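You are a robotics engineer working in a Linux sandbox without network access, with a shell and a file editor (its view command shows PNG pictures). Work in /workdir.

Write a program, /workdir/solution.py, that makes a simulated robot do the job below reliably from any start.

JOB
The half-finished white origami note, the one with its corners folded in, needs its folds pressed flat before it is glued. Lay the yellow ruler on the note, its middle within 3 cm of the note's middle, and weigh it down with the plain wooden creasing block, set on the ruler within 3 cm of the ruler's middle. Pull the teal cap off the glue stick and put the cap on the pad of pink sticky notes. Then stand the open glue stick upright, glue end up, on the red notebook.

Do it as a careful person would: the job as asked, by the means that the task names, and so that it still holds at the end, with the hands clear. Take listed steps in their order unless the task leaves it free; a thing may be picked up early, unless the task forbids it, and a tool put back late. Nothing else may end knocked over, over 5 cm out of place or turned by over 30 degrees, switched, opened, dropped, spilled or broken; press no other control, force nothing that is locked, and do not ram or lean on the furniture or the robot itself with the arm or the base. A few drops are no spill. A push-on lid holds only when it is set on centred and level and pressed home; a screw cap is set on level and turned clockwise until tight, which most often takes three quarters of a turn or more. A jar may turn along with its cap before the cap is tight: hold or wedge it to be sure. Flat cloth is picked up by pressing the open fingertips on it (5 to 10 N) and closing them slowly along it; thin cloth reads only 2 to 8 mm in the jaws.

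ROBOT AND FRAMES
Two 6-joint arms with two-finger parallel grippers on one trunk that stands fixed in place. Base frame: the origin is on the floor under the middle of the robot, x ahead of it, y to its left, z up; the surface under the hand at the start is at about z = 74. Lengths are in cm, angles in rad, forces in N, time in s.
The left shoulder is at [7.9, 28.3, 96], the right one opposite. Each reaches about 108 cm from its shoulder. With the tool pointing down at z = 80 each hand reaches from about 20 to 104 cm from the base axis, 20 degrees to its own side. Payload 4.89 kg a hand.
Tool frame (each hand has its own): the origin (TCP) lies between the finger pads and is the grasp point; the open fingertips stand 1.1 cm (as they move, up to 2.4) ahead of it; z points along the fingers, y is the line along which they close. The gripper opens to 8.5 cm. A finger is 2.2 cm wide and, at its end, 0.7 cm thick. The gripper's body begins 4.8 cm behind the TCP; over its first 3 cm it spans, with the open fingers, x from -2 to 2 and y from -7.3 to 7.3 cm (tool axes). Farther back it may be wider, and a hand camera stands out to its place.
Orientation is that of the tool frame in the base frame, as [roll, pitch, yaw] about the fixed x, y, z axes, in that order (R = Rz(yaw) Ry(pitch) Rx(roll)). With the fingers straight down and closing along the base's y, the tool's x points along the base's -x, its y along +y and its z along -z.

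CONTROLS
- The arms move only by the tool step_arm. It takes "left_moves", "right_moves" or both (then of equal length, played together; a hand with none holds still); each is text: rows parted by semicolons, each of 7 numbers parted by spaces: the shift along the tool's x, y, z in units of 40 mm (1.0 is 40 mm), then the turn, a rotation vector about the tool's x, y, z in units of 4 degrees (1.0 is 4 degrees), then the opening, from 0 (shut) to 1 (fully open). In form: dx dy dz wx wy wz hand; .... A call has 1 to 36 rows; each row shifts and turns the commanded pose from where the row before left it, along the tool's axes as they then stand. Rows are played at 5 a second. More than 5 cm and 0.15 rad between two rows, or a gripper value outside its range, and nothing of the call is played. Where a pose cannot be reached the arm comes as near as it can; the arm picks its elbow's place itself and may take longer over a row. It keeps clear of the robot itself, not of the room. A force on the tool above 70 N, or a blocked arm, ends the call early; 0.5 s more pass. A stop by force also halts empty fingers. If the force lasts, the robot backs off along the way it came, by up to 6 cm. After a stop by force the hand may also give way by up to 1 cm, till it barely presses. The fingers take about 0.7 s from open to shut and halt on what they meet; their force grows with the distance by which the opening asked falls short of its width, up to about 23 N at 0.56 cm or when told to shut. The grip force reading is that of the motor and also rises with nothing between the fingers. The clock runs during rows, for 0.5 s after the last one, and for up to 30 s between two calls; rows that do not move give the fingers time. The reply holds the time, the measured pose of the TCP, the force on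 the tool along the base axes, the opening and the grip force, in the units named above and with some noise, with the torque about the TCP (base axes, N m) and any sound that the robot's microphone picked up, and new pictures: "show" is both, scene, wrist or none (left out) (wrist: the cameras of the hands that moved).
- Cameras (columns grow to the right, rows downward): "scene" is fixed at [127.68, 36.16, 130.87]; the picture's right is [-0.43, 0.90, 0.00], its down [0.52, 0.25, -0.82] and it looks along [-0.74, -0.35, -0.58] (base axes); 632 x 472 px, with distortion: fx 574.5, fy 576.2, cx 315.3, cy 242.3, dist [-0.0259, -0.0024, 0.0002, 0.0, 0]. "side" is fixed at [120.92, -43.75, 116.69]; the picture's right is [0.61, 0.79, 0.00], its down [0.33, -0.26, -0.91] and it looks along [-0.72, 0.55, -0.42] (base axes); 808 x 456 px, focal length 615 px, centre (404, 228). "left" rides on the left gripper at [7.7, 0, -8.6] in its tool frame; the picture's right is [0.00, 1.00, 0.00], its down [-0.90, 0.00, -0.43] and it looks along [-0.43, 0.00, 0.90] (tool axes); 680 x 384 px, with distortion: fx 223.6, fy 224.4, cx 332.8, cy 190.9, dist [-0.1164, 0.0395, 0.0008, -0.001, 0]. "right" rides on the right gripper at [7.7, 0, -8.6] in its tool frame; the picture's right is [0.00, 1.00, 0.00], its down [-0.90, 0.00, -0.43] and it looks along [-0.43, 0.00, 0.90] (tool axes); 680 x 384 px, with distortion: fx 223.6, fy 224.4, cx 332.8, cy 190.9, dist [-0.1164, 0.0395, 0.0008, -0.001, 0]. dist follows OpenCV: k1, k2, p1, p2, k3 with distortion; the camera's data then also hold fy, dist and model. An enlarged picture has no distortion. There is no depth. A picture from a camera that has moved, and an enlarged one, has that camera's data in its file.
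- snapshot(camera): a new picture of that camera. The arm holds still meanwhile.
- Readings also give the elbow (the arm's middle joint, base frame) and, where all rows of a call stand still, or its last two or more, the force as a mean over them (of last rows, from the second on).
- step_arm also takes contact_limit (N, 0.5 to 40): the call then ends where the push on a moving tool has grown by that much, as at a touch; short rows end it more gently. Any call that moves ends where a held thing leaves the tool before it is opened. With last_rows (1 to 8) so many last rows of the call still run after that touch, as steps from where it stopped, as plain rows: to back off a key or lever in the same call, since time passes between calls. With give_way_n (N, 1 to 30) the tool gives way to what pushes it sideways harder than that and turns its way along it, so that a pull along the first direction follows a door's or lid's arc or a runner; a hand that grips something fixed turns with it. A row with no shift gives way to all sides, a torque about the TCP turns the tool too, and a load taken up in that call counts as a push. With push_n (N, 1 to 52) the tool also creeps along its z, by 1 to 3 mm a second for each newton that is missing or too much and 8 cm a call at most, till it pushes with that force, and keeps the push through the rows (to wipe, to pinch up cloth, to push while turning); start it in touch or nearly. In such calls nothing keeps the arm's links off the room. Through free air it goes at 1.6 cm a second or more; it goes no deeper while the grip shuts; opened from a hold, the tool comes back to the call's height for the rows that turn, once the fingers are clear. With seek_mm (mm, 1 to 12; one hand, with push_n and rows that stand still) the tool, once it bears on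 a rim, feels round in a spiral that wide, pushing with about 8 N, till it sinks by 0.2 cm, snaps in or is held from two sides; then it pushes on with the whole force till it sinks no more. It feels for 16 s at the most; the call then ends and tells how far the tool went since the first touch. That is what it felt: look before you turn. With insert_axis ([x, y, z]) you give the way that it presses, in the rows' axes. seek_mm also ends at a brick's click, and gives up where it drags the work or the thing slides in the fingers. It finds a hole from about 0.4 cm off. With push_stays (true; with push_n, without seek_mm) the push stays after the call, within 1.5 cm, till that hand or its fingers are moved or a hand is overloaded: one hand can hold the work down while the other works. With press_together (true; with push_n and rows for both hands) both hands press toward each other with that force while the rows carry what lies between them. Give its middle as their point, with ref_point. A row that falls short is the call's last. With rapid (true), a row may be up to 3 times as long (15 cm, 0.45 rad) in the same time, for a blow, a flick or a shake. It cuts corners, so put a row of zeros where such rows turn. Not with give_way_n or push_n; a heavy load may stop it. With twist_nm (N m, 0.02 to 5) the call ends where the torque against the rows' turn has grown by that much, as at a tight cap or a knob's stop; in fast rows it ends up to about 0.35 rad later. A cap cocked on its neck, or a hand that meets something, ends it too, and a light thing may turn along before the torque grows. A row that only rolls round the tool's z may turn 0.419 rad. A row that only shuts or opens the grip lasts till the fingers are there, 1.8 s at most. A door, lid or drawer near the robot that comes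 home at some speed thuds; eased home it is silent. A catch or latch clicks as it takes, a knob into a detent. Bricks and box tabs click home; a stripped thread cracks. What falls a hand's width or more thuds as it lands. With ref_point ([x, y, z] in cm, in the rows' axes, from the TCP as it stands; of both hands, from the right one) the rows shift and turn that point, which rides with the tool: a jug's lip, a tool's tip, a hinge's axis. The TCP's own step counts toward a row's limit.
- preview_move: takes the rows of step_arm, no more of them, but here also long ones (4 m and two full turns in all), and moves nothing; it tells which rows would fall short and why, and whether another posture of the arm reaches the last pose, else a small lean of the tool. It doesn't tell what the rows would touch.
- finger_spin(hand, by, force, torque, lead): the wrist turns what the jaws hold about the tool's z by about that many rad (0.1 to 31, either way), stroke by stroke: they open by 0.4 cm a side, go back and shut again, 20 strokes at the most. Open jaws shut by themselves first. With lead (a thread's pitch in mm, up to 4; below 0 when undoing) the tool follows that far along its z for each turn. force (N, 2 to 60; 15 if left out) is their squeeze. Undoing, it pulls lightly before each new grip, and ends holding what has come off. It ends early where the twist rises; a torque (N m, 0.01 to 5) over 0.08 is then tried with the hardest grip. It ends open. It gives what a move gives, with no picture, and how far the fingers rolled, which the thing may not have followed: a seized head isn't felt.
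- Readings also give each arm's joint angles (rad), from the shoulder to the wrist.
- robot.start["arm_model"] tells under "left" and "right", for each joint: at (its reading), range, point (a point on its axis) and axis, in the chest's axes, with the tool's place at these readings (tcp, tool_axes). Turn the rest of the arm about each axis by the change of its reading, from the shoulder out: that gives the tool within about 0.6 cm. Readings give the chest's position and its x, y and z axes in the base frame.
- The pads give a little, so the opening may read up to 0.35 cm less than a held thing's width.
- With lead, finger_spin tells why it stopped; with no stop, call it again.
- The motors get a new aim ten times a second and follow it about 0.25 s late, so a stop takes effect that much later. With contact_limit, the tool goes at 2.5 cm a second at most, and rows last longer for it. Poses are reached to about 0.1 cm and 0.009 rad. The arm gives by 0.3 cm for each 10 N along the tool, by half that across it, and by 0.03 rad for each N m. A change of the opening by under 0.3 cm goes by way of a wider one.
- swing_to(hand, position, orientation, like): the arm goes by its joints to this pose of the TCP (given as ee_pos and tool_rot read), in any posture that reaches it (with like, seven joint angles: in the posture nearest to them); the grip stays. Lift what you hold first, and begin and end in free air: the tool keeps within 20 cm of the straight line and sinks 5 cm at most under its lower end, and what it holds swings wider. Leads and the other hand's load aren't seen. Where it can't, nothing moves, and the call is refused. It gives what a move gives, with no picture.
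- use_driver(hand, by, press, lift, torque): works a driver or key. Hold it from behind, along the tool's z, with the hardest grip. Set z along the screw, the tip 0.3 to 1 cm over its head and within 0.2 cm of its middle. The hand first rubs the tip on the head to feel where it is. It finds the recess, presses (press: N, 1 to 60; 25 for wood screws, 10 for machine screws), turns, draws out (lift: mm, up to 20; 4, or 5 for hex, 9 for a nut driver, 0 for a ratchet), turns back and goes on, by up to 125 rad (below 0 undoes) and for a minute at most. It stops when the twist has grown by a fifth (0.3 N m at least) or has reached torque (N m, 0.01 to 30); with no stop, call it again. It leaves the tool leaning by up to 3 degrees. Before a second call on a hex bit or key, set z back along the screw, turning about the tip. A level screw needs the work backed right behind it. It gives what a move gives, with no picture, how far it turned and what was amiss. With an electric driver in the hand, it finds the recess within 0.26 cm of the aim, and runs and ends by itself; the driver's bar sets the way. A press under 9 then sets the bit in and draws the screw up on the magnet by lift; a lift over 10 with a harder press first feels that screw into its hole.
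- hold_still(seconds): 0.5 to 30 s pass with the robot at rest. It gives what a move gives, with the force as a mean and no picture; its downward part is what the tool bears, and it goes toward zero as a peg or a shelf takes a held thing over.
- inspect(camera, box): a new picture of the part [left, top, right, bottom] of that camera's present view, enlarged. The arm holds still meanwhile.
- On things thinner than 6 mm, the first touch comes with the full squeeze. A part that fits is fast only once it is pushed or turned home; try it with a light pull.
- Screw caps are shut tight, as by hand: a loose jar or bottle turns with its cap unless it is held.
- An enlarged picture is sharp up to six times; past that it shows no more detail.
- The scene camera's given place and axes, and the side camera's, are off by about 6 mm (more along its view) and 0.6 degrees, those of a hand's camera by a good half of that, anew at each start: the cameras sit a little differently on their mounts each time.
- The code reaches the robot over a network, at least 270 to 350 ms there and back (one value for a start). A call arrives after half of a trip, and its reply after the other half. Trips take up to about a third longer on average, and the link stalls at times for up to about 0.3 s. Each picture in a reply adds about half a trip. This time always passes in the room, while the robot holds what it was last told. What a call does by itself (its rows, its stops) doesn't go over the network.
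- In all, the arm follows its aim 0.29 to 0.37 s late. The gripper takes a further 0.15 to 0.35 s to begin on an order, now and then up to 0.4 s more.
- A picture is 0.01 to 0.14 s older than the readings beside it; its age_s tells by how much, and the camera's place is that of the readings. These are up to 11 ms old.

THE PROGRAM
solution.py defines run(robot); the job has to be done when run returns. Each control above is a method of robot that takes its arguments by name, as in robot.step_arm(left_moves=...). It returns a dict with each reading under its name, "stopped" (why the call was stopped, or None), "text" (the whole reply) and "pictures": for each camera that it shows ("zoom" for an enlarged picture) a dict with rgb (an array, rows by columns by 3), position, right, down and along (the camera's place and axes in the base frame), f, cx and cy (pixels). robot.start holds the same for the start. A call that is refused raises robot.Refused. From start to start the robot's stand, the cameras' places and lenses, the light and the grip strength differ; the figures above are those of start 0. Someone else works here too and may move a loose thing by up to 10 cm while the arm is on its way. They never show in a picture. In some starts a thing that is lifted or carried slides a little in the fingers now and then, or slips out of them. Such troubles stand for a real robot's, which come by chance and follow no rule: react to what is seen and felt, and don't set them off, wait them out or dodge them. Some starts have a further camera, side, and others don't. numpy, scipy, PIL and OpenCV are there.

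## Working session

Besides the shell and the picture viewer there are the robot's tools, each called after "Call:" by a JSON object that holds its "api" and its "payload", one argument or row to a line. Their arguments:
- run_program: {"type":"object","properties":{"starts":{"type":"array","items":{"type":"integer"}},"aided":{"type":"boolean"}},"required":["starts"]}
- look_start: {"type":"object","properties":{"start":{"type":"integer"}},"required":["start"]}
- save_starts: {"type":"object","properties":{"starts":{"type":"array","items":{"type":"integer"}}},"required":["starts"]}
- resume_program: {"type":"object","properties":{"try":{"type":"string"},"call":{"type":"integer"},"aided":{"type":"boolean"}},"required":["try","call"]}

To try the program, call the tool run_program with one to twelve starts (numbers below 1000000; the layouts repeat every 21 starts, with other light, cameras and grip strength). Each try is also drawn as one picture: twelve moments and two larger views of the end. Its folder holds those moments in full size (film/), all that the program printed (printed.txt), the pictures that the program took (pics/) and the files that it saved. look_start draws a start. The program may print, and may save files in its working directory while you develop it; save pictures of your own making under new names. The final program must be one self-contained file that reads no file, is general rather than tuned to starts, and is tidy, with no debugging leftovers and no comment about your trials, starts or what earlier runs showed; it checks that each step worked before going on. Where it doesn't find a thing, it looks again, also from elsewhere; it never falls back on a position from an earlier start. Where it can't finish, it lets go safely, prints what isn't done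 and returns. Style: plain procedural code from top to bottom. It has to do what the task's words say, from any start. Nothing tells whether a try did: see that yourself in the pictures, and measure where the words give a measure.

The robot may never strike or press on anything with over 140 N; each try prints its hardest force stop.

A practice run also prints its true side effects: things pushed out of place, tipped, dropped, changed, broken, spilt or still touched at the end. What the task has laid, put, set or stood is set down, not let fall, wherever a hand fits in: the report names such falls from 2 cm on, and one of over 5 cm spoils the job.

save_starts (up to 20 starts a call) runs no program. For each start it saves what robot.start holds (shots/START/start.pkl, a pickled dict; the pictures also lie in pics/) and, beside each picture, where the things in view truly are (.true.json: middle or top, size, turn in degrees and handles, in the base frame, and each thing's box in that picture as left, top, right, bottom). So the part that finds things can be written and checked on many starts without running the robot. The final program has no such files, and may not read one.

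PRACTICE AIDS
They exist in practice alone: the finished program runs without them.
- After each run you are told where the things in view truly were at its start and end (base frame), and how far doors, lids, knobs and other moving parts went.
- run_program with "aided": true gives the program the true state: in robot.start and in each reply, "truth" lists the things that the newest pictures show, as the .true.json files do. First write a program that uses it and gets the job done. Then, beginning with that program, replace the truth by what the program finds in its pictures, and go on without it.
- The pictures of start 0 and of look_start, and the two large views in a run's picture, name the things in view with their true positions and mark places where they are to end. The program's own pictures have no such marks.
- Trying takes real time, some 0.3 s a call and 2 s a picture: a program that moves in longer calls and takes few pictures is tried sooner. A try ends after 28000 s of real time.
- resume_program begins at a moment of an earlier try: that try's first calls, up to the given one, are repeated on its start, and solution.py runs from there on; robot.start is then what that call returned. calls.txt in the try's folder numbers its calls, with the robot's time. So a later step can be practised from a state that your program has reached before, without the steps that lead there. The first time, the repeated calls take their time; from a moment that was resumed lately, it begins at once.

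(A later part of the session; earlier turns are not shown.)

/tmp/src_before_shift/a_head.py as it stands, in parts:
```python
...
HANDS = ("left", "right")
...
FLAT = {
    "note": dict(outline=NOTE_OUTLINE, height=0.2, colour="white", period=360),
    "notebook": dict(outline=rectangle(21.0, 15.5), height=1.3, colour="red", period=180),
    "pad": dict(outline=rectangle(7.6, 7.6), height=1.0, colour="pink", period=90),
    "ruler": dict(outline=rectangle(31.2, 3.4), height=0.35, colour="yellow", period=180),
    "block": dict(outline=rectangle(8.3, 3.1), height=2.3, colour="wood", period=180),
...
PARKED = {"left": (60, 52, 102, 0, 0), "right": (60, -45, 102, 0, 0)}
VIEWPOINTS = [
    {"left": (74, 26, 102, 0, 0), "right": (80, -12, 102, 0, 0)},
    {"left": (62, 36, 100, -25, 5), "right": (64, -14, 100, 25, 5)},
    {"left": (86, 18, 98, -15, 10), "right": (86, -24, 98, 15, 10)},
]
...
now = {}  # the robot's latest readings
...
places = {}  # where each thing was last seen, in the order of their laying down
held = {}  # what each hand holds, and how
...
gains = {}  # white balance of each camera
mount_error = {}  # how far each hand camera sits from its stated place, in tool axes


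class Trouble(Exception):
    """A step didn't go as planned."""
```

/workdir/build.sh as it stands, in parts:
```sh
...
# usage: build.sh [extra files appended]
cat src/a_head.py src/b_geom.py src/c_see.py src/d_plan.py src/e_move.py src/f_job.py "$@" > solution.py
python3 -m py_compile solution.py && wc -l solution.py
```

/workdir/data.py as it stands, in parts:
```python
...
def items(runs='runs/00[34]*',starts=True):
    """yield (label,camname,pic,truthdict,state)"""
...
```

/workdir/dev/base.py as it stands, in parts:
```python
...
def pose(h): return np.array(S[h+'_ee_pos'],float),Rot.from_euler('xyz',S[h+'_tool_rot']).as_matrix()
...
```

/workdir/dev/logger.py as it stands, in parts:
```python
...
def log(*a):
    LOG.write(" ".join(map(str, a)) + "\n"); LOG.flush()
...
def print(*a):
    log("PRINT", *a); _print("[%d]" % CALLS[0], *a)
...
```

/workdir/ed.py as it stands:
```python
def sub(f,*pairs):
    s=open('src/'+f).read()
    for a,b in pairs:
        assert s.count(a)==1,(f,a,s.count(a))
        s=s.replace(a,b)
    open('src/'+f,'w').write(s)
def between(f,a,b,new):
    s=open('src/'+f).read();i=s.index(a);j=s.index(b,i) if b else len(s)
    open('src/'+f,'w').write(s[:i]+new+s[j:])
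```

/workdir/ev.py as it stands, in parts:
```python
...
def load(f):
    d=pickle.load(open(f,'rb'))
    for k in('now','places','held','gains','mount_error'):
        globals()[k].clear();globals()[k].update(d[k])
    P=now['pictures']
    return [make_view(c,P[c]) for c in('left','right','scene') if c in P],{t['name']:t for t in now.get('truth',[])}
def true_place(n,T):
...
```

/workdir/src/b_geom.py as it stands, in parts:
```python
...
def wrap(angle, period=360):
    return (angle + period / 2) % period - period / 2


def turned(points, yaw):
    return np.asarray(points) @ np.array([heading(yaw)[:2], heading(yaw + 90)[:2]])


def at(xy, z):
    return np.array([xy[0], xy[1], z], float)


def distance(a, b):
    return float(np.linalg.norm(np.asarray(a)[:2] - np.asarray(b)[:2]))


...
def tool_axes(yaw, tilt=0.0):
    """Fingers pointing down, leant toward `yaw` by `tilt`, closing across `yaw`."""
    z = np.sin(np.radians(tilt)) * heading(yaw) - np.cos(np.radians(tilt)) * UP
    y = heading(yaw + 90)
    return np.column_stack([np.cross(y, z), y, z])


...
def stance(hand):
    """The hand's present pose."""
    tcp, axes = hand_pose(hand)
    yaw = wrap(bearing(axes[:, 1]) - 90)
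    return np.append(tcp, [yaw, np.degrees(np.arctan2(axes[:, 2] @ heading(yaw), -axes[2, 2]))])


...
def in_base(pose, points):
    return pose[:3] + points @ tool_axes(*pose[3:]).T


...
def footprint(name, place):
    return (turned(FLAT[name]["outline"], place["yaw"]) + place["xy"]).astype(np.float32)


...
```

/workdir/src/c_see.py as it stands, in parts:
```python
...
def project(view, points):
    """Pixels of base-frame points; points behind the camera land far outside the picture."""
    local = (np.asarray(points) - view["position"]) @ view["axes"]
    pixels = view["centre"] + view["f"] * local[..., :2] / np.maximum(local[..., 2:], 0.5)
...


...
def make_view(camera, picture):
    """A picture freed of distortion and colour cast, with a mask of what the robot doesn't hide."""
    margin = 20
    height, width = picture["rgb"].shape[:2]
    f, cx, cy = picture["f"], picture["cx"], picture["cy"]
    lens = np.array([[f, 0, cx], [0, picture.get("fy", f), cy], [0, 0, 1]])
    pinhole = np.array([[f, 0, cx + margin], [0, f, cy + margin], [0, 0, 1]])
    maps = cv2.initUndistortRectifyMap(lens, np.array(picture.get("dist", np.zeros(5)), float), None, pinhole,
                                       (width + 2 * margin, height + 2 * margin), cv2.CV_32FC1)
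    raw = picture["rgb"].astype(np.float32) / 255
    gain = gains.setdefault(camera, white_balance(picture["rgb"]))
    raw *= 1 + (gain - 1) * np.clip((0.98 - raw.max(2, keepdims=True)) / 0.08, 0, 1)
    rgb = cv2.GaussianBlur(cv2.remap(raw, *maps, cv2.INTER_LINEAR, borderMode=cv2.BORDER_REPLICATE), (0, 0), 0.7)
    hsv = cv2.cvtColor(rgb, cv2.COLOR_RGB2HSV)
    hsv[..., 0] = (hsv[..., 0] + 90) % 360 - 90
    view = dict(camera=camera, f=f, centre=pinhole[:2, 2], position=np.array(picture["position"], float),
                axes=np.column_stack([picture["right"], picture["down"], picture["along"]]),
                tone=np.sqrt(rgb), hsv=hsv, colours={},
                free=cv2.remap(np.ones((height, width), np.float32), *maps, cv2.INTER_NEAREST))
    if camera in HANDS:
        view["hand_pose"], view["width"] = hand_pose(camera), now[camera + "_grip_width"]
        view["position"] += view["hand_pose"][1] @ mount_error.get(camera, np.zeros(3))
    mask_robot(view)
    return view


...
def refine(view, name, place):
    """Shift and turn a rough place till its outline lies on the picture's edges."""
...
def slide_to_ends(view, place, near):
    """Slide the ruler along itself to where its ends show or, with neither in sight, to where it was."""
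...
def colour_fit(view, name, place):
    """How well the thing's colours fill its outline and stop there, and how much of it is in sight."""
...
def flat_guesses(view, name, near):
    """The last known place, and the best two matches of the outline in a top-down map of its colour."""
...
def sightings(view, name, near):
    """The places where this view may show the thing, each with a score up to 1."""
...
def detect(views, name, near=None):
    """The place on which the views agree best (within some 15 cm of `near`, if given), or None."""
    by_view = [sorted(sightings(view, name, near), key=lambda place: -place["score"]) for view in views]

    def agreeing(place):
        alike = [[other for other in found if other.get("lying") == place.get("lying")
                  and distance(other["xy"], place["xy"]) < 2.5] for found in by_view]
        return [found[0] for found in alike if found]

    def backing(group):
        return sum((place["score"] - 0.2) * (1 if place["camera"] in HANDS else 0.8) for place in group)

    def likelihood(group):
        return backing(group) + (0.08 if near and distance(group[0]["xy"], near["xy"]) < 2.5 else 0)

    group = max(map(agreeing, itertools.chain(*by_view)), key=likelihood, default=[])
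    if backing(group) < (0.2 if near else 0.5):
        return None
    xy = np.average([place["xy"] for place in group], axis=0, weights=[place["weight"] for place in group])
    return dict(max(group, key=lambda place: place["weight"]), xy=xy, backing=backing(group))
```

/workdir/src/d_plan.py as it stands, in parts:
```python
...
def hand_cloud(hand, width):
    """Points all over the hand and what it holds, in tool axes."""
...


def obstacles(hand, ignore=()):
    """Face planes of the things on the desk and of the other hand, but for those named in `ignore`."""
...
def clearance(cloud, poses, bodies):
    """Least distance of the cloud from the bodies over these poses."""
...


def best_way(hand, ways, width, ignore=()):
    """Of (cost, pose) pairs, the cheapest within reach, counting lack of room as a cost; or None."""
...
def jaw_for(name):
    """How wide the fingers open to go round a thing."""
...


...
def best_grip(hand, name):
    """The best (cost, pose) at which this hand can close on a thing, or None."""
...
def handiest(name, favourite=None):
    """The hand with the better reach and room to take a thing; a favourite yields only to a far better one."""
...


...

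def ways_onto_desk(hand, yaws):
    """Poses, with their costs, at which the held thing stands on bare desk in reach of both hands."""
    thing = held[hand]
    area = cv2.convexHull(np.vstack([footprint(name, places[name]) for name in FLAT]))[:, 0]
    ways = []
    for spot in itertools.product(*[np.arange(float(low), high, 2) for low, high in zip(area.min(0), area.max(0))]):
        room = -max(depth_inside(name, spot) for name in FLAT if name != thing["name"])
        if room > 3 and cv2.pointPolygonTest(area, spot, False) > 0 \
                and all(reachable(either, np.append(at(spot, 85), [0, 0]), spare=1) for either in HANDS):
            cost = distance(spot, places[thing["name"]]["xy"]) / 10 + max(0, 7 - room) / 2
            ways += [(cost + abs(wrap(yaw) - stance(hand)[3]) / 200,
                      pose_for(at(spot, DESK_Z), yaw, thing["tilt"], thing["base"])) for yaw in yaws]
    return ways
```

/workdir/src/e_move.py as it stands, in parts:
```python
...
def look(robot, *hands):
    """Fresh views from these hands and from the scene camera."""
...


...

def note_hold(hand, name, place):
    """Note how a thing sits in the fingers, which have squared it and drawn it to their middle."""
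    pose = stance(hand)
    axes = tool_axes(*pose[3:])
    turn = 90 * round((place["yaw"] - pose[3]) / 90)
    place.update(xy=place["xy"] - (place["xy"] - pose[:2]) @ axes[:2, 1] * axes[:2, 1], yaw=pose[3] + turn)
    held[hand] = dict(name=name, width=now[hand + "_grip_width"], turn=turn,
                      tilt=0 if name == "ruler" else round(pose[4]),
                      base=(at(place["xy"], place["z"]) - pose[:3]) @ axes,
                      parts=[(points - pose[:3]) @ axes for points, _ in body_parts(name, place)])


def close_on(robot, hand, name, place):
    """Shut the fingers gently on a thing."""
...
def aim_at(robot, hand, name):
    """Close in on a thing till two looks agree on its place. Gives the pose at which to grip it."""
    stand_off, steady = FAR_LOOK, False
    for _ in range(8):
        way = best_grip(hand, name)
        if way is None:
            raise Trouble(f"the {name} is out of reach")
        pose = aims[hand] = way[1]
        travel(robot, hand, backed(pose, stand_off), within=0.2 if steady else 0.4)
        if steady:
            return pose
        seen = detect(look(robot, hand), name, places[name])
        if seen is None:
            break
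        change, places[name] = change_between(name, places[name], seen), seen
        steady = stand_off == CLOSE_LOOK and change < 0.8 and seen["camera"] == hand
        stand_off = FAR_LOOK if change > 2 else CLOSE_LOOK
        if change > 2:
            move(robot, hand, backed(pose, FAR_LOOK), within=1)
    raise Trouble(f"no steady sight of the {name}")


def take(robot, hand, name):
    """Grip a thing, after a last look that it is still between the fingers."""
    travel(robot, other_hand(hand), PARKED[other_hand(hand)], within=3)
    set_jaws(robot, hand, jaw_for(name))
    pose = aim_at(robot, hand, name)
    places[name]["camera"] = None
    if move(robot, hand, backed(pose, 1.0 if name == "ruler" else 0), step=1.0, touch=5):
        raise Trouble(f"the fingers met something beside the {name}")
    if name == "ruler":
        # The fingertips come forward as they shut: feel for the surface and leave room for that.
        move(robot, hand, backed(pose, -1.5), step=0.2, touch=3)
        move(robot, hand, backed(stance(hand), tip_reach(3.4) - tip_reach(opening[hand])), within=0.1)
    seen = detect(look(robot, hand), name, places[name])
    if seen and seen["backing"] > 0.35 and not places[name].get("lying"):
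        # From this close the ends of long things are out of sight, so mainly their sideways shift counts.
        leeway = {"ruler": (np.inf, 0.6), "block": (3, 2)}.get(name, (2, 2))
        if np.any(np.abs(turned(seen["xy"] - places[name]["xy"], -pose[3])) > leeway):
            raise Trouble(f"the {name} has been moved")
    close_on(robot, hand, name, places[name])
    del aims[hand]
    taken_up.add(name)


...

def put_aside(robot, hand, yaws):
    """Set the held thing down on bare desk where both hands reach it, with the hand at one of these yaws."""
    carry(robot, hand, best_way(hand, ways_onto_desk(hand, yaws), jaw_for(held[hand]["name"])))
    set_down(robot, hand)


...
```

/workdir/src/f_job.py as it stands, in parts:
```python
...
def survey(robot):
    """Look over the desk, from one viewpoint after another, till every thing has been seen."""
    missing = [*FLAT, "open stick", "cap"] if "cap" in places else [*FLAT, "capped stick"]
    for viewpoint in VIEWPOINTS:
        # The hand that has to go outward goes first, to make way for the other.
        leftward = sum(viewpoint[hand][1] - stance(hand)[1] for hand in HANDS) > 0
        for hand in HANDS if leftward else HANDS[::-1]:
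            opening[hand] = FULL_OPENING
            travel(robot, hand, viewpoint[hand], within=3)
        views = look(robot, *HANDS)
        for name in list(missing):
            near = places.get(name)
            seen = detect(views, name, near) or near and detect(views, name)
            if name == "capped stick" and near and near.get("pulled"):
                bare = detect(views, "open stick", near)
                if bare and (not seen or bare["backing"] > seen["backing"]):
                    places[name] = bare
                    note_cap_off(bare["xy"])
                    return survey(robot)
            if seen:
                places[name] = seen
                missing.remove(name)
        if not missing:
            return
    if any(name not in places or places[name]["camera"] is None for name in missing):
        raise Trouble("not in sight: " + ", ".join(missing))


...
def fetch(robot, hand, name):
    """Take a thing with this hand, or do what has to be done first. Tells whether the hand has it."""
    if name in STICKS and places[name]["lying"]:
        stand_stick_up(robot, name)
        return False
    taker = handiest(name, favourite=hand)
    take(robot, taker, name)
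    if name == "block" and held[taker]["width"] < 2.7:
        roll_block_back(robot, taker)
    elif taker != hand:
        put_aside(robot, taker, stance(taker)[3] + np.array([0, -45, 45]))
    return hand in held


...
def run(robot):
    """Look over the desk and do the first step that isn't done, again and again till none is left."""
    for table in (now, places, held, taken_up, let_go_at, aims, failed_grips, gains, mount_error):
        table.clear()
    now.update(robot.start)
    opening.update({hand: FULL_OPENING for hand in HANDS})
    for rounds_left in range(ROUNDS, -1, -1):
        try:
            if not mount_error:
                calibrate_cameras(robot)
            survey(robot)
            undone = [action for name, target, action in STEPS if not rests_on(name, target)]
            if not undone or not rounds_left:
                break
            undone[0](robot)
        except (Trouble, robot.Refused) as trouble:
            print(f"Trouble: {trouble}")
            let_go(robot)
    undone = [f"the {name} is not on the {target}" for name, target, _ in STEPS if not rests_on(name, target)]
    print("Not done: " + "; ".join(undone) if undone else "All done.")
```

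```bash
cd /workdir && grep -E "DET [0-9]+ ruler|PRINT" runs/019_start47/log.txt runs/019_start48/log.txt | cut -c6-170; cat > /tmp/t.py <<'EOF'
import os
os.chdir('/workdir')
exec(open('ev.py').read())
for f in ('runs/019_start47/look016.pkl','runs/019_start47/look032.pkl','runs/019_start48/look016.pkl'):
    views,T=load(f)
    tp=true_place('ruler',T); near=places['ruler']
    rel=lambda p:'%s dyaw %.1f'%(turned(p['xy']-tp['xy'],-tp['yaw']),wrap(p['yaw']-tp['yaw'],180))
    print(f,'near',rel(near))
    for v in views:
        for g in flat_guesses(v,'ruler',near):
            r=refine(v,'ruler',g); s=slide_to_ends(v,r,near)
            print('  ',v['camera'],'guess',rel(g),'refined',rel(r),'%.2f %.2f'%colour_fit(v,'ruler',r),'slid',rel(s),'%.2f %.2f'%colour_fit(v,'ruler',s))
    print('  ->',rel(detect(views,'ruler',near)))
EOF
python3 /tmp/t.py
```

```text
019_start47/log.txt:DET 4 ruler glob [65.3  23.52] z74.0 yaw 90  left s0.85 b1.82 TRUE [65.5 23.9 74.1] yaw -90.0 tilt 0 err 0.43 8.0s
019_start47/log.txt:DET 9 ruler near [65.63 23.68] z74.0 yaw 90  right s0.88 b1.18 TRUE [65.5 23.9 74.1] yaw -90.0 tilt 0 err 0.25 3.0s
019_start47/log.txt:DET 11 ruler near [65.62 23.77] z74.0 yaw 90  right s0.91 b1.23 TRUE [65.5 23.9 74.1] yaw -90.0 tilt 0 err 0.18 1.8s
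019_start47/log.txt:DET 16 ruler near [63.36 24.28] z74.0 yaw 90  scene s0.85 b0.52 TRUE [65.5 23.9 74.1] yaw -90.0 tilt 0 err 2.17 2.1s
019_start47/log.txt:PRINT Trouble: the ruler has been moved
019_start47/log.txt:DET 21 ruler near [65.34 23.55] z74.0 yaw 90  left s0.89 b1.89 TRUE [65.5 23.9 74.1] yaw -90.0 tilt 0 err 0.39 2.1s
019_start47/log.txt:DET 26 ruler near [65.25 24.08] z74.0 yaw 90  right s0.89 b1.19 TRUE [65.5 23.9 74.1] yaw -90.0 tilt 0 err 0.31 2.9s
019_start47/log.txt:DET 28 ruler near [65.29 24.1 ] z74.0 yaw 90  right s0.90 b1.22 TRUE [65.5 23.9 74.1] yaw -90.0 tilt 0 err 0.29 2.9s
019_start47/log.txt:DET 32 ruler near [63.37 24.28] z74.0 yaw 90  scene s0.85 b0.52 TRUE [65.5 23.9 74.1] yaw -90.0 tilt 0 err 2.17 2.1s
019_start47/log.txt:PRINT Trouble: the ruler has been moved
019_start47/log.txt:DET 37 ruler near [65.39 23.54] z74.0 yaw 90  left s0.88 b1.89 TRUE [65.5 23.9 74.1] yaw -90.0 tilt 0 err 0.37 3.4s
019_start47/log.txt:DET 42 ruler near [65.6 23.8] z74.0 yaw 90  right s0.90 b1.20 TRUE [65.5 23.9 74.1] yaw -90.0 tilt 0 err 0.14 2.3s
019_start47/log.txt:DET 44 ruler near [65.63 23.86] z74.0 yaw 90  right s0.85 b1.17 TRUE [65.5 23.9 74.1] yaw -90.0 tilt 0 err 0.14 1.8s
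019_start47/log.txt:DET 49 ruler near [65.65 23.53] z74.0 yaw 90  right s0.68 b1.00 TRUE [65.5 23.9 74.1] yaw -90.0 tilt 0 err 0.40 2.2s
019_start47/log.txt:DET 61 ruler near [ 81.24 -17.75] z74.2 yaw 121  right s0.61 b1.58 TRUE [ 81.5 -17.5  74.2] yaw -59.0 tilt 0 err 0.36 3.6s
019_start47/log.txt:PRINT All done.
019_start48/log.txt:DET 4 ruler glob [60.63 18.86] z74.0 yaw 90  left s0.86 b1.65 TRUE [60.5 18.9 74.1] yaw -90.0 tilt 0 err 0.14 5.9s
019_start48/log.txt:DET 9 ruler near [60.57 19.02] z74.0 yaw 90  right s0.88 b1.18 TRUE [60.5 18.9 74.1] yaw -90.0 tilt 0 err 0.14 1.9s
019_start48/log.txt:DET 11 ruler near [60.53 18.88] z74.0 yaw 90  right s0.92 b1.22 TRUE [60.5 18.9 74.1] yaw -90.0 tilt 0 err 0.04 2.0s
019_start48/log.txt:DET 16 ruler near [61.33 18.88] z74.0 yaw 90  right s0.73 b0.53 TRUE [61.3 10.7 74.1] yaw -90.0 tilt 0 err 8.18 2.9s
019_start48/log.txt:PRINT Trouble: the ruler has been moved
019_start48/log.txt:DET 21 ruler near [61.33 10.73] z74.0 yaw 89  left s0.85 b1.84 TRUE [61.3 10.7 74.1] yaw -90.0 tilt 0 err 0.04 2.9s
019_start48/log.txt:DET 26 ruler near [61.31 10.94] z74.0 yaw 90  right s0.92 b1.22 TRUE [61.3 10.7 74.1] yaw -90.0 tilt 0 err 0.24 2.7s
019_start48/log.txt:DET 28 ruler near [61.29 10.67] z74.0 yaw 90  right s0.91 b1.22 TRUE [61.3 10.7 74.1] yaw -90.0 tilt 0 err 0.03 2.7s
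019_start48/log.txt:DET 35 ruler near [61.28 10.67] z74.0 yaw 90  right s0.78 b1.04 TRUE [61.3 10.7 74.1] yaw -90.0 tilt 0 err 0.04 2.2s
019_start48/log.txt:DET 46 ruler near [ 76.54 -22.27] z74.2 yaw 120  right s0.81 b1.83 TRUE [ 76.6 -22.3  74.2] yaw -60.0 tilt 0 err 0.07 3.1s
019_start48/log.txt:PRINT All done.
runs/019_start47/look016.pkl near [0.13 0.12] dyaw 0.0
   right guess [3.23 0.23] dyaw 2.0 refined [2.76 0.15] dyaw 0.1 0.91 0.31 slid [3.26 0.15] dyaw 0.1 0.92 0.28
   right guess [-15.97  -0.57] dyaw 2.0 refined [-15.71   0.08] dyaw 0.4 0.69 0.73 slid [-15.71   0.08] dyaw 0.4 0.69 0.73
   right guess [0.13 0.12] dyaw 0.0 refined [-2.93  0.14] dyaw 0.1 0.91 0.77 slid [3.07 0.15] dyaw 0.1 0.92 0.29
   scene guess [-0.37 -2.17] dyaw -1.3 refined [-0.28 -2.14] dyaw -0.4 0.87 0.77 slid [-0.38 -2.14] dyaw -0.4 0.85 0.80
   scene guess [0.13 0.12] dyaw 0.0 refined [-0.35  0.39] dyaw 1.3 -0.11 0.84 slid [0.13 0.4 ] dyaw 1.3 -0.12 0.86
  -> [-0.38 -2.14] dyaw -0.4
runs/019_start47/look032.pkl near [-0.2  -0.21] dyaw 0.0
   right guess [-3.91 -0.1 ] dyaw -1.3 refined [-3.37 -0.05] dyaw -0.0 0.92 0.30 slid [-3.77 -0.05] dyaw -0.0 0.91 0.27
   right guess [15.29  0.3 ] dyaw 2.0 refined [13.49 -0.09] dyaw -0.1 0.69 0.79 slid [13.49 -0.09] dyaw -0.1 0.69 0.79
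   right guess [-0.2  -0.21] dyaw 0.0 refined [ 2.94 -0.04] dyaw 0.0 0.89 0.82 slid [-3.06 -0.05] dyaw 0.0 0.91 0.32
   scene guess [-0.31 -2.1 ] dyaw -1.3 refined [-0.29 -2.14] dyaw -0.4 0.86 0.79 slid [-0.39 -2.14] dyaw -0.4 0.83 0.82
   scene guess [-19.51  -2.5 ] dyaw 2.0 refined [-17.85  -2.07] dyaw -0.1 0.32 0.97 slid [-17.85  -2.07] dyaw -0.1 0.32 0.97
   scene guess [-0.2  -0.21] dyaw 0.0 refined [-0.28 -2.14] dyaw -0.4 0.87 0.78 slid [-0.38 -2.13] dyaw -0.4 0.85 0.80
  -> [-0.38 -2.13] dyaw -0.4
runs/019_start48/look016.pkl near [-8.18 -0.77] dyaw -0.2
   right guess [0.51 0.14] dyaw 2.0 refined [-0.71 -0.01] dyaw -0.5 0.91 0.11 slid [-0.01 -0.01] dyaw -0.5 0.90 0.09
   right guess [-18.69  -0.66] dyaw 2.0 refined [-18.31   0.12] dyaw -0.5 0.61 0.88 slid [-18.31   0.12] dyaw -0.5 0.61 0.88
   right guess [-8.18 -0.77] dyaw -0.2 refined [-10.87   0.04] dyaw -0.3 0.83 0.80 slid [-8.18  0.03] dyaw -0.3 0.83 0.55
   scene guess [0.51 0.94] dyaw -1.3 refined [0.28 0.96] dyaw -0.2 0.81 0.69 slid [0.18 0.96] dyaw -0.2 0.81 0.69
   scene guess [19.71  1.34] dyaw 2.0 refined [18.96  0.91] dyaw -0.1 0.37 1.02 slid [18.96  0.91] dyaw -0.1 0.37 1.02
   scene guess [-8.18 -0.77] dyaw -0.2 refined [-4.81  0.95] dyaw -0.0 0.52 0.74 slid [0.19 0.95] dyaw -0.0 0.81 0.69
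  -> [-8.18  0.03] dyaw -0.3
```

```bash
cd /workdir && cat > /tmp/e.py <<'EOF'
import sys; sys.path.insert(0,'/workdir')
from ed import *
sub('a_head.py',
('''mount_error = {}  # how far each hand camera sits from its stated place, in tool axes
''','''mount_error = {}  # how far each hand camera sits from its stated place, in tool axes
picture_shift = {}  # how far the fixed camera's picture lies from where its stated pose puts it, in pixels
'''))
sub('c_see.py',
('''    view = dict(camera=camera, f=f, centre=pinhole[:2, 2], position=np.array(picture["position"], float),
''','''    view = dict(camera=camera, f=f, centre=pinhole[:2, 2] + picture_shift.get(camera, 0),
                position=np.array(picture["position"], float),
'''),
('''    return dict(max(group, key=lambda place: place["weight"]), xy=xy, backing=backing(group))
''','''    return dict(max(group, key=lambda place: place["weight"]), xy=xy, backing=backing(group))


def align(view):
    """Shift the fixed camera's picture so that it shows the things where the hands' cameras saw them."""
    shifts = []
    for name, place in places.items():
        seen = detect([view], name, place)
        if seen and place["camera"] in HANDS and distance(seen["xy"], place["xy"]) < 6:
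            shifts.append(project(view, at(seen["xy"], seen["z"])) - project(view, at(place["xy"], place["z"])))
    if len(shifts) >= 3:
        picture_shift[view["camera"]] = np.median(shifts, axis=0)
'''))
sub('e_move.py',
('''    seen = detect(look(robot, hand), name, places[name])
    if seen and seen["backing"]''','''    seen = detect(look(robot, hand)[:1], name, places[name])
    if seen and seen["backing"]'''))
sub('f_job.py',
('''        if not missing:
            return
''','''        if not missing:
            if not picture_shift:
                align(views[-1])
            return
'''),
('''failed_grips, gains, mount_error):''','''failed_grips, gains, mount_error, picture_shift):'''))
EOF
python3 /tmp/e.py
cat > /tmp/ll.py <<'EOF'
import os,sys,re
os.chdir('/workdir')
exec(open('ev.py').read())
cv2.setNumThreads(1)
ds=sorted(glob.glob('runs/01[4-9]_start*')+glob.glob('runs/007_start*'))[int(sys.argv[1])::2]
for d in ds:
    if not os.path.exists(d+'/log.txt'): continue
    L=open(d+'/log.txt').read().split('\n')
    # scene alignment on the first survey
    picture_shift.clear()
    c=int(re.search(r'DET (\d+)','\n'.join(L))[1]); 
    c2=[int(m[1]) for m in re.finditer(r'DET (\d+)','\n'.join(L)) if int(m[1])>c][0]
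    load(d+'/look%03d.pkl'%c2); P={k:dict(v) for k,v in places.items()}
    views,T=load(d+'/look%03d.pkl'%c); places.update(P)
    def errs(v):
        out=[]
        for n in places:
            s=detect([v],n,places[n]); tp=true_place(n,T)
            out.append('%.1f'%distance(s['xy'],tp['xy']) if s and tp else ' - ')
        return ' '.join(out)
    e0=errs(views[-1]); align(views[-1])
    print('SCENE',d[5:],picture_shift.get('scene'),e0,'->',errs(make_view('scene',now['pictures']['scene'])),flush=True)
    # last looks: the last DET of each take
    takes=[];cur=None
    for l in L:
        if l.startswith('CALL'):
            if cur and len(cur[1])>=3: takes.append((cur[0],cur[1][-1]))
            cur=(' '.join(l.split()[3:]),[]) if l.startswith('CALL take') else None
        elif l.startswith('DET') and cur: cur[1].append(int(l.split()[1]))
    for n,c in takes:
        views,T=load(d+'/look%03d.pkl'%c)
        h=views[0]['camera']; pose=stance(h)
        if pose[2]>81 or places[n].get('lying'): continue
        s=detect(views[:1],n,places[n]); tp=true_place(n,T)
        lee={"ruler": (np.inf, 0.6), "block": (3, 2)}.get(n,(2,2))
        sh=turned(s['xy']-places[n]['xy'],-pose[3]) if s else None
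        tr=turned(tp['xy']-places[n]['xy'],-pose[3]) if tp else None
        alarm=bool(s and s['backing']>.35 and np.any(np.abs(sh)>lee))
        print('LAST',d[5:],c,n,'ALARM' if alarm else 'ok',sh,'b%.2f'%s['backing'] if s else None,'true',tr,'MOVED' if tr is not None and np.linalg.norm(tr)>1.5 else '',flush=True)
EOF
(timeout 570 python3 /tmp/ll.py 0 > /tmp/ll0.txt 2>&1 & timeout 570 python3 /tmp/ll.py 1 > /tmp/ll1.txt 2>&1; wait); cat /tmp/ll0.txt /tmp/ll1.txt | grep -v "^LAST" ; cat /tmp/ll0.txt /tmp/ll1.txt | grep -c "^LAST"; cat /tmp/ll0.txt /tmp/ll1.txt | grep -E "ALARM|MOVED"; cat /tmp/ll0.txt /tmp/ll1.txt | grep LAST | grep -v -E "ALARM|MOVED" | python3 -c "
import sys,re,collections,numpy as np
D=collections.defaultdict(list)
for l in sys.stdin:
    m=re.match(r'LAST \S+ \d+ (.*?) ok (?:\[(.*?)\] b(\S+)|None)',l)
    D[m[1]].append([abs(float(v)) for v in m[2].split()]+[float(m[3])] if m[2] else [0,0,0])
for k,v in D.items(): v=np.array(v); print(k,len(v),'max shift',v[:,:2].max(0),'backing',np.percentile(v[:,2],[0,20,50]))
"
```

```text
SCENE 007_start0 [-2.64  3.85] 1.1 0.4 0.6 0.6 1.5 0.5 -> 0.1 0.5 0.1 0.9 0.7 0.3
SCENE 007_start4 [3.1  1.46] 0.3 0.4 0.5  -  0.8 0.3 -> 0.4 0.4 0.2  -  0.8 0.2
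SCENE 007_start8 [-0.94 -1.16] 0.6 0.2 1.0 0.3 0.4 0.3 -> 0.3 0.1 0.8 0.4 0.2 0.1
SCENE 014_start21 [-0.05 -0.83] 0.5 0.4 0.5 0.9 0.2 0.3 -> 0.4 0.4 0.4 0.7 0.1 0.3
SCENE 014_start23 [ 1.36 -4.71] 0.6 2.1 0.7 1.0 1.4 0.8 -> 0.3 0.9 0.2 0.2 0.8 0.3
SCENE 014_start25 [-9.4   0.57] 1.4 1.3 1.6 1.2 1.8 1.4 -> 0.5 0.1 0.6 0.1 0.3 0.4
SCENE 014_start27 [-0.65 -4.21] 1.2 1.0 1.5 1.0 0.9 1.0 -> 0.3 0.3 0.6 0.2 0.3 0.3
SCENE 014_start29 [-0.79 -2.4 ] 0.6 0.5  -  0.9 0.7 0.4 -> 0.2 0.3 19.2 0.4 0.3 0.2
SCENE 014_start31 [ 2.32 -2.94] 1.1 0.8 1.0 1.3 0.5 0.8 -> 0.6 0.1 0.7 0.4 0.4 0.3
SCENE 016_start30 [-2.82  7.77] 1.3 1.2 1.5 1.5 1.4 1.2 -> 0.7 0.3 0.3 0.5 0.3 0.1
SCENE 019_start47 [ 7.62 -5.77] 2.1 1.8 1.8 2.2 1.2 1.6 -> 0.6 0.4 0.4 0.4 0.6 0.4
SCENE 007_start14 [-2.73 -2.46] 0.5 1.3 0.8 0.8 0.7 0.8 -> 0.1 1.8 0.4 0.6 0.3 0.4
SCENE 007_start5 [-0.5  -3.31] 0.2 0.7 0.5  -   -  0.5 -> 0.5 0.4 0.3  -   -  0.3
SCENE 014_start20 [2.46 3.39] 0.8 0.3 0.3 1.1 1.2 0.6 -> 0.2 0.5 0.3 0.8 0.5 0.5
SCENE 014_start22 [-0.54 -1.93] 0.7 1.2 0.5  -  0.7 0.6 -> 0.4 0.8 0.2  -  1.1 0.3
SCENE 014_start24 [3.45 0.41] 0.5 0.9  -   -  1.0 0.3 -> 0.4 1.2  -   -  0.7 0.3
SCENE 014_start26 [0.55 5.02] 1.1 0.6 1.1  -   -  1.1 -> 0.6 0.4 0.4  -   -  0.3
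SCENE 014_start28 [ 2.89 -5.42] 0.8 1.8 1.2 1.2 0.8 1.2 -> 0.3 0.7 0.3 1.0 0.5 0.4
SCENE 014_start30 [-2.76  6.88] 1.3 1.2 1.3 1.1 1.4 1.2 -> 0.4 0.3 0.1 0.5 0.5 0.1
SCENE 015_start30 [-2.61  6.81] 1.3 1.2 1.2 1.1 1.4 1.2 -> 0.4 0.3 0.1 0.5 0.5 0.0
SCENE 017_start30 [-2.84  7.22] 1.3 1.2 1.3 1.6 1.4 1.2 -> 0.6 0.3 0.2 0.4 0.2 0.1
SCENE 019_start48 [-4.18  2.81] 0.9 0.8 0.7 1.0 1.1 0.5 -> 0.1 0.1 0.4 0.3 0.4 0.3
109
LAST 007_start4 15 ruler ALARM [-4.01  0.79] b0.41 true [-8.48  0.84] MOVED
LAST 014_start21 89 open stick ALARM [12.89 -2.3 ] b0.48 true [-0.03 -0.01] 
LAST 014_start25 38 block ALARM [-2.52 -5.38] b0.47 true [-2.22 -5.53] MOVED
LAST 014_start29 36 block ok None None true [3.1  8.98] MOVED
LAST 014_start31 60 block ok None None true [0.21 6.47] MOVED
LAST 014_start22 16 ruler ALARM [-4.6  -4.83] b0.36 true [ 0.82 -4.95] MOVED
LAST 014_start28 16 ruler ok [-0.   -0.15] b0.51 true [-7.08 -0.16] MOVED
LAST 014_start30 37 block ALARM [-2.33 -8.56] b0.38 true [-2.24 -7.89] MOVED
LAST 019_start48 16 ruler ALARM [-0.   -0.79] b0.53 true [-8.18 -0.77] MOVED
ruler 32 max shift [17.65  0.17] backing [0.43  0.48  0.525]
block 21 max shift [1.97 0.61] backing [0.   0.4  0.45]
capped stick 30 max shift [0.87 0.09] backing [0.   0.22 0.27]
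open stick 17 max shift [0.41 0.1 ] backing [0.    0.292 0.33 ]
```

```bash
cd /workdir && cat > /tmp/e.py <<'EOF'
import sys; sys.path.insert(0,'/workdir')
from ed import *
between('e_move.py','''    seen = detect(look(robot, hand)[:1], name, places[name])''','''    close_on(robot, hand, name, places[name])
    del aims''','''    if seen_elsewhere(look(robot, hand)[0], name, pose[3]):
        raise Trouble(f"the {name} has been moved")
''')
sub('e_move.py',
('''def note_hold(hand, name, place):
''','''def seen_elsewhere(view, name, yaw):
    """Whether the camera of a hand, turned to this yaw, shows a thing clearly, but not between the fingers."""
    place = places[name]
    found = [] if place.get("lying") else sightings(view, name, place)
    # From this close the ends of long things are out of sight, so mainly their sideways shift counts.
    leeway = {"ruler": (np.inf, 0.6), "block": (3, 2)}.get(name, (2, 2))
    return any(seen["score"] > 0.55 for seen in found) \\
        and all(np.any(np.abs(turned(seen["xy"] - place["xy"], -yaw)) > leeway) for seen in found)


def note_hold(hand, name, place):
'''))
EOF
python3 /tmp/e.py
python3 - <<'EOF'
s=open('/tmp/ll.py').read()
a=s.index("    # scene alignment"); b=s.index("    # last looks")
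s=s[:a]+s[b:]
a=s.index("        s=detect(views[:1]")
s=s[:a]+'''        tp=true_place(n,T); tr=turned(tp['xy']-places[n]['xy'],-pose[3]) if tp else None
        print('LAST',d[5:],c,n,'ALARM' if seen_elsewhere(views[0],n,pose[3]) else 'ok','true',tr,'MOVED' if tr is not None and np.linalg.norm(tr)>1.5 else '',flush=True)
'''
s=s.replace("glob.glob('runs/007_start*')","glob.glob('runs/007_start*')+glob.glob('runs/01[0-3]_start*')")
s=s.replace("takes.append((cur[0],cur[1][-1]))","takes.append((cur[0],cur[1][-1]))")
s=s.replace("    for n,c in takes:","    if '019_start47' in d: takes+=[('ruler',16),('ruler',32)]\n    for n,c in takes:")
open('/tmp/ll2.py','w').write(s)
EOF
(timeout 570 python3 /tmp/ll2.py 0 > /tmp/ll0.txt 2>&1 & timeout 570 python3 /tmp/ll2.py 1 > /tmp/ll1.txt 2>&1; wait); cat /tmp/ll0.txt /tmp/ll1.txt | grep -v "^LAST" ; cat /tmp/ll0.txt /tmp/ll1.txt | grep -c "^LAST"; cat /tmp/ll0.txt /tmp/ll1.txt | grep -E "ALARM|MOVED|019_start47"; sed -n '/^def take/,/^def carry/p' src/e_move.py
```

```text
192
LAST 007_start4 15 ruler ALARM true [-8.48  0.84] MOVED
LAST 012_start1401 16 ruler ALARM true [ 5.18 -2.15] MOVED
LAST 014_start25 38 block ALARM true [-2.22 -5.53] MOVED
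LAST 014_start29 36 block ok true [3.1  8.98] MOVED
LAST 014_start31 60 block ok true [0.21 6.47] MOVED
LAST 019_start47 16 ruler ok true [0.13 0.12] 
LAST 019_start47 32 ruler ok true [0.2  0.21] 
LAST 019_start47 49 ruler ok true [0.04 0.13] 
LAST 019_start47 16 ruler ok true [0.13 0.12] 
LAST 019_start47 32 ruler ok true [0.2  0.21] 
LAST 011_start1101 38 block ALARM true [-0.14  8.49] MOVED
LAST 014_start22 16 ruler ALARM true [ 0.82 -4.95] MOVED
LAST 014_start28 16 ruler ok true [-7.08 -0.16] MOVED
LAST 014_start30 37 block ALARM true [-2.24 -7.89] MOVED
LAST 019_start48 16 ruler ALARM true [-8.18 -0.77] MOVED
def take(robot, hand, name):
    """Grip a thing, after a last look that it is still between the fingers."""
    travel(robot, other_hand(hand), PARKED[other_hand(hand)], within=3)
    set_jaws(robot, hand, jaw_for(name))
    pose = aim_at(robot, hand, name)
    places[name]["camera"] = None
    if move(robot, hand, backed(pose, 1.0 if name == "ruler" else 0), step=1.0, touch=5):
        raise Trouble(f"the fingers met something beside the {name}")
    if name == "ruler":
        # The fingertips come forward as they shut: feel for the surface and leave room for that.
        move(robot, hand, backed(pose, -1.5), step=0.2, touch=3)
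        move(robot, hand, backed(stance(hand), tip_reach(3.4) - tip_reach(opening[hand])), within=0.1)
    if seen_elsewhere(look(robot, hand)[0], name, pose[3]):
        raise Trouble(f"the {name} has been moved")
    close_on(robot, hand, name, places[name])
    del aims[hand]
    taken_up.add(name)


def carry(robot, hand, way):
```

```bash
cd /workdir && ls runs/018_start48/pics | grep -E "_right.png|_left.png" | sed 's/.png//' | tr '\n' ' ' | cut -c1-700; python3 - <<'EOF'
import cv2,numpy as np,glob
fs=sorted(glob.glob('/workdir/runs/018_start48/pics/*_scene.png'))[2:22]
ims=[]
for f in fs:
    im=cv2.resize(cv2.imread(f)[130:440,40:600],(336,186),interpolation=cv2.INTER_AREA)
    cv2.putText(im,f.split('/')[-1][:3],(3,14),0,.5,(255,255,255),1); ims.append(im)
cv2.imwrite('/tmp/o.png',np.vstack([np.hstack(ims[i:i+4]) for i in range(0,20,4)]))
EOF
```

```text
000_left 000_right 003_left 003_right 004_left 004_right 011_right 013_right 019_right 030_left 030_right 037_right 039_right 046_right 052_left 052_right 058_left 060_left 066_left 078_left 078_right 084_left 086_left 090_left 102_left 102_right 108_right 112_right 118_right 127_left 127_right 133_right 135_right 139_right 143_right 151_left 151_right 157_right 159_right 162_right 166_right 173_left 173_right 179_left 181_left 184_left 196_right 206_left 206_right 211_left 213_left 216_left 220_left 227_left 227_right 
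```

View /tmp/o.png

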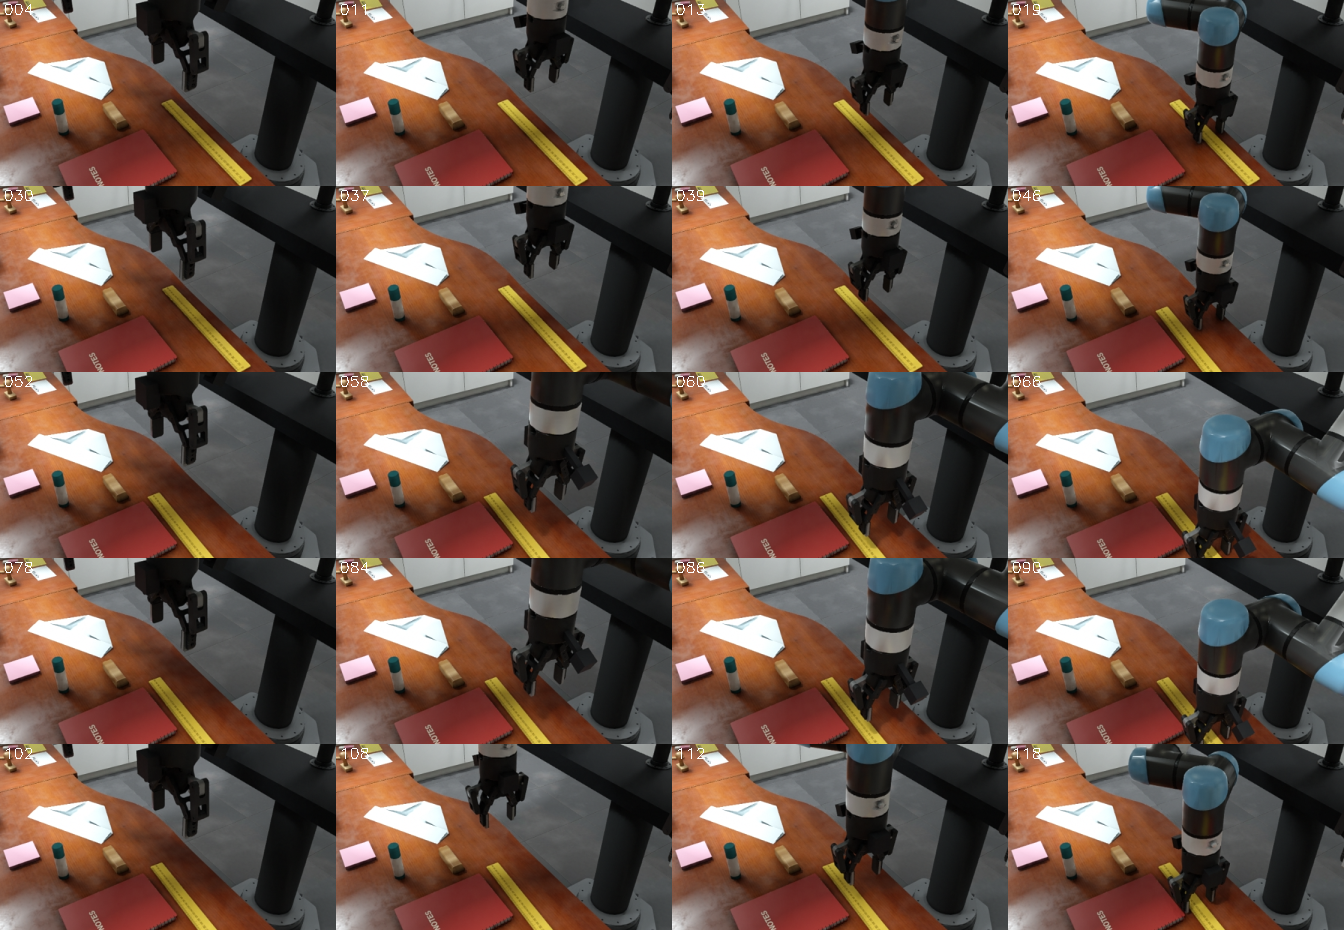

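```bash
cd /workdir && cat > /tmp/e.py <<'EOF'
import sys; sys.path.insert(0,'/workdir')
from ed import *
sub('d_plan.py',
('''def ways_onto_desk(hand, yaws):
    """Poses, with their costs, at which the held thing stands on bare desk in reach of both hands."""
    thing = held[hand]
''','''def ways_onto_desk(hand, yaws, near=None):
    """Poses, with their costs, at which the held thing stands on bare desk in reach of both hands."""
    thing = held[hand]
    near = places[thing["name"]]["xy"] if near is None else near
'''),
('''distance(spot, places[thing["name"]]["xy"]) / 10''','''distance(spot, near) / 10'''))
sub('e_move.py',
('''def put_aside(robot, hand, yaws):
''','''def put_aside(robot, hand, yaws, near=None):
'''),
('''ways_onto_desk(hand, yaws), jaw_for''','''ways_onto_desk(hand, yaws, near), jaw_for'''))
sub('f_job.py',
('''        put_aside(robot, taker, stance(taker)[3] + np.array([0, -45, 45]))
''','''        halfway = (places[name]["xy"] + VIEWPOINTS[0][hand][:2]) / 2
        put_aside(robot, taker, stance(taker)[3] + np.array([0, -45, 45]), near=halfway)
'''))
EOF
python3 /tmp/e.py
cat > /tmp/ho.py <<'EOF'
import sys,os,copy
os.chdir('/workdir')
exec(open('ev.py').read())
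def setpose(h,p):
    now[h+'_ee_pos']=list(p[:3]); now[h+'_tool_rot']=list(Rotation.from_matrix(tool_axes(*p[3:])).as_euler('xyz'))
def overlap(n,p):
    fp=footprint(n,p)
    for o in places:
        if o==n: continue
        if o in FLAT:
            if cv2.intersectConvexConvex(fp,footprint(o,places[o]))[0]>0: return True
        elif cv2.pointPolygonTest(fp,tuple(map(float,places[o]['xy'])),True)>-1.3: return True
for f,name in eval(sys.argv[1]):
    load(f); held.clear(); base=copy.deepcopy(places); n=0
    for dx in np.arange(-9,10,3.) if name=='block' else (-6,0,4,6,7,8,9):
      for dy in np.arange(-9,10,3.):
        if np.hypot(dx,dy)>10.9: continue
        places.clear(); places.update(copy.deepcopy(base)); held.clear()
        places[name]['xy']=base[name]['xy']+[dx,dy]
        if overlap(name,places[name]): continue
        n+=1; trail=[places[name]['xy'].round(1)]
        for k in range(3):
            if handiest(name,'right')=='right': break
            w=best_grip('left',name); setpose('right',np.array(PARKED['right'],float)); setpose('left',w[1]); now['left_grip_width']=3.3
            note_hold('left',name,places[name])
            half=(places[name]['xy']+VIEWPOINTS[0]['right'][:2])/2
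            v=best_way('left',ways_onto_desk('left',w[1][3]+np.array([0,-45,45]),half),jaw_for(name))
            cl=clearance(hand_cloud('left',jaw_for(name)),[v[1]],obstacles('left'))
            t=held.pop('left'); places[name].update(xy=in_base(v[1],t['base'])[:2],yaw=v[1][3]+t['turn'])
            trail+=['L%.1f ->'%w[0],places[name]['xy'].round(1),'yaw %.0f clear %.1f'%(places[name]['yaw'],cl)]
        r=best_grip('right',name)
        if len(trail)>1 or not r or r[0]>7: print(f[5:16],name,*trail,'R',r and round(r[0],1),flush=True)
    print(f,name,n,'places',flush=True)
EOF
(timeout 570 python3 /tmp/ho.py "[('runs/019_start48/look009.pkl','ruler'),('runs/019_start47/look009.pkl','ruler')]" > /tmp/h0.txt 2>&1 & timeout 570 python3 /tmp/ho.py "[('runs/014_start22/look009.pkl','ruler'),('runs/014_start20/look028.pkl','block'),('runs/014_start22/look044.pkl','block')]" > /tmp/h1.txt 2>&1; wait); cat /tmp/h0.txt /tmp/h1.txt
```

```text
019_start48 ruler [67.6 21.9] R 7.9
019_start48 ruler [67.6 24.9] L1.6 -> [67.8  4.2] yaw 90 clear 0.6 R 0.7
019_start48 ruler [68.6 21.9] L2.6 -> [84.7  2.2] yaw 90 clear -0.3 R 1.7
019_start48 ruler [68.6 24.9] L1.6 -> [84.7  2.2] yaw 90 clear -0.3 R 1.7
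019_start48 ruler [69.6 12.9] R 8.7
019_start48 ruler [69.6 15.9] R 8.7
019_start48 ruler [69.6 18.9] R 8.7
019_start48 ruler [69.6 21.9] L2.6 -> [84.7  2.2] yaw 90 clear -0.3 R 1.7
019_start48 ruler [69.6 24.9] L1.6 -> [84.7  2.2] yaw 90 clear -0.3 R 1.7
runs/019_start48/look009.pkl ruler 43 places
019_start47 ruler [72.3 26.5] L2.6 -> [72.6  7. ] yaw 90 clear 0.0 R 0.7
019_start47 ruler [72.3 29.5] L1.6 -> [72.6  9. ] yaw 90 clear 0.5 R 0.7
019_start47 ruler [73.3 26.5] L2.6 -> [73.6 11. ] yaw 90 clear -0.3 R 2.1
019_start47 ruler [73.3 29.5] L1.6 -> [73.6 11. ] yaw 90 clear -0.1 R 2.1
019_start47 ruler [74.3 17.5] R 8.7
019_start47 ruler [74.3 20.5] R 9.7
019_start47 ruler [74.3 23.5] L3.6 -> [73.6  7. ] yaw 135 clear -0.1 R 0.7
019_start47 ruler [74.3 26.5] L2.6 -> [73.6 11. ] yaw 90 clear -0.3 R 2.1
019_start47 ruler [74.3 29.5] L1.6 -> [73.6 11. ] yaw 90 clear -0.1 R 2.1
runs/019_start47/look009.pkl ruler 43 places
014_start22 ruler [72.3 21.9] L2.5 -> [72.6  2.4] yaw 90 clear -0.1 R 0.7
014_start22 ruler [72.3 24.9] L1.5 -> [72.6  4.4] yaw 90 clear 0.4 R 0.7
014_start22 ruler [73.3 21.9] L2.5 -> [73.4  4.4] yaw 135 clear -0.1 R 0.6
014_start22 ruler [73.3 24.9] L1.5 -> [73.4  4.4] yaw 135 clear -0.1 R 0.6
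014_start22 ruler [74.3 12.9] R 8.7
014_start22 ruler [74.3 15.9] R 8.7
014_start22 ruler [74.3 18.9] R 8.7
014_start22 ruler [74.3 21.9] L2.5 -> [73.4  4.4] yaw 135 clear -0.1 R 0.6
014_start22 ruler [74.3 24.9] L1.5 -> [73.4  4.4] yaw 135 clear -0.1 R 0.6
runs/014_start22/look009.pkl ruler 43 places
014_start20 block [85.8  6.9] L2.1 -> [83.6  4.4] yaw 90 clear 0.9 R 0.7
014_start20 block [88.8  6.9] L2.1 -> [83.6  4.4] yaw 90 clear 0.9 R 0.7
014_start20 block [88.8  9.9] L0.6 -> [83.6  4.4] yaw 90 clear 0.8 R 0.7
runs/014_start20/look028.pkl block 29 places
014_start22 block [73.8 11. ] R 7.5
014_start22 block [88.8  2. ] L3.4 -> [83.4 -0.3] yaw 90 clear 1.0 R 0.7
014_start22 block [88.8  5. ] L0.6 -> [83.4 -0.3] yaw 90 clear 0.9 R 0.7
runs/014_start22/look044.pkl block 29 places
```

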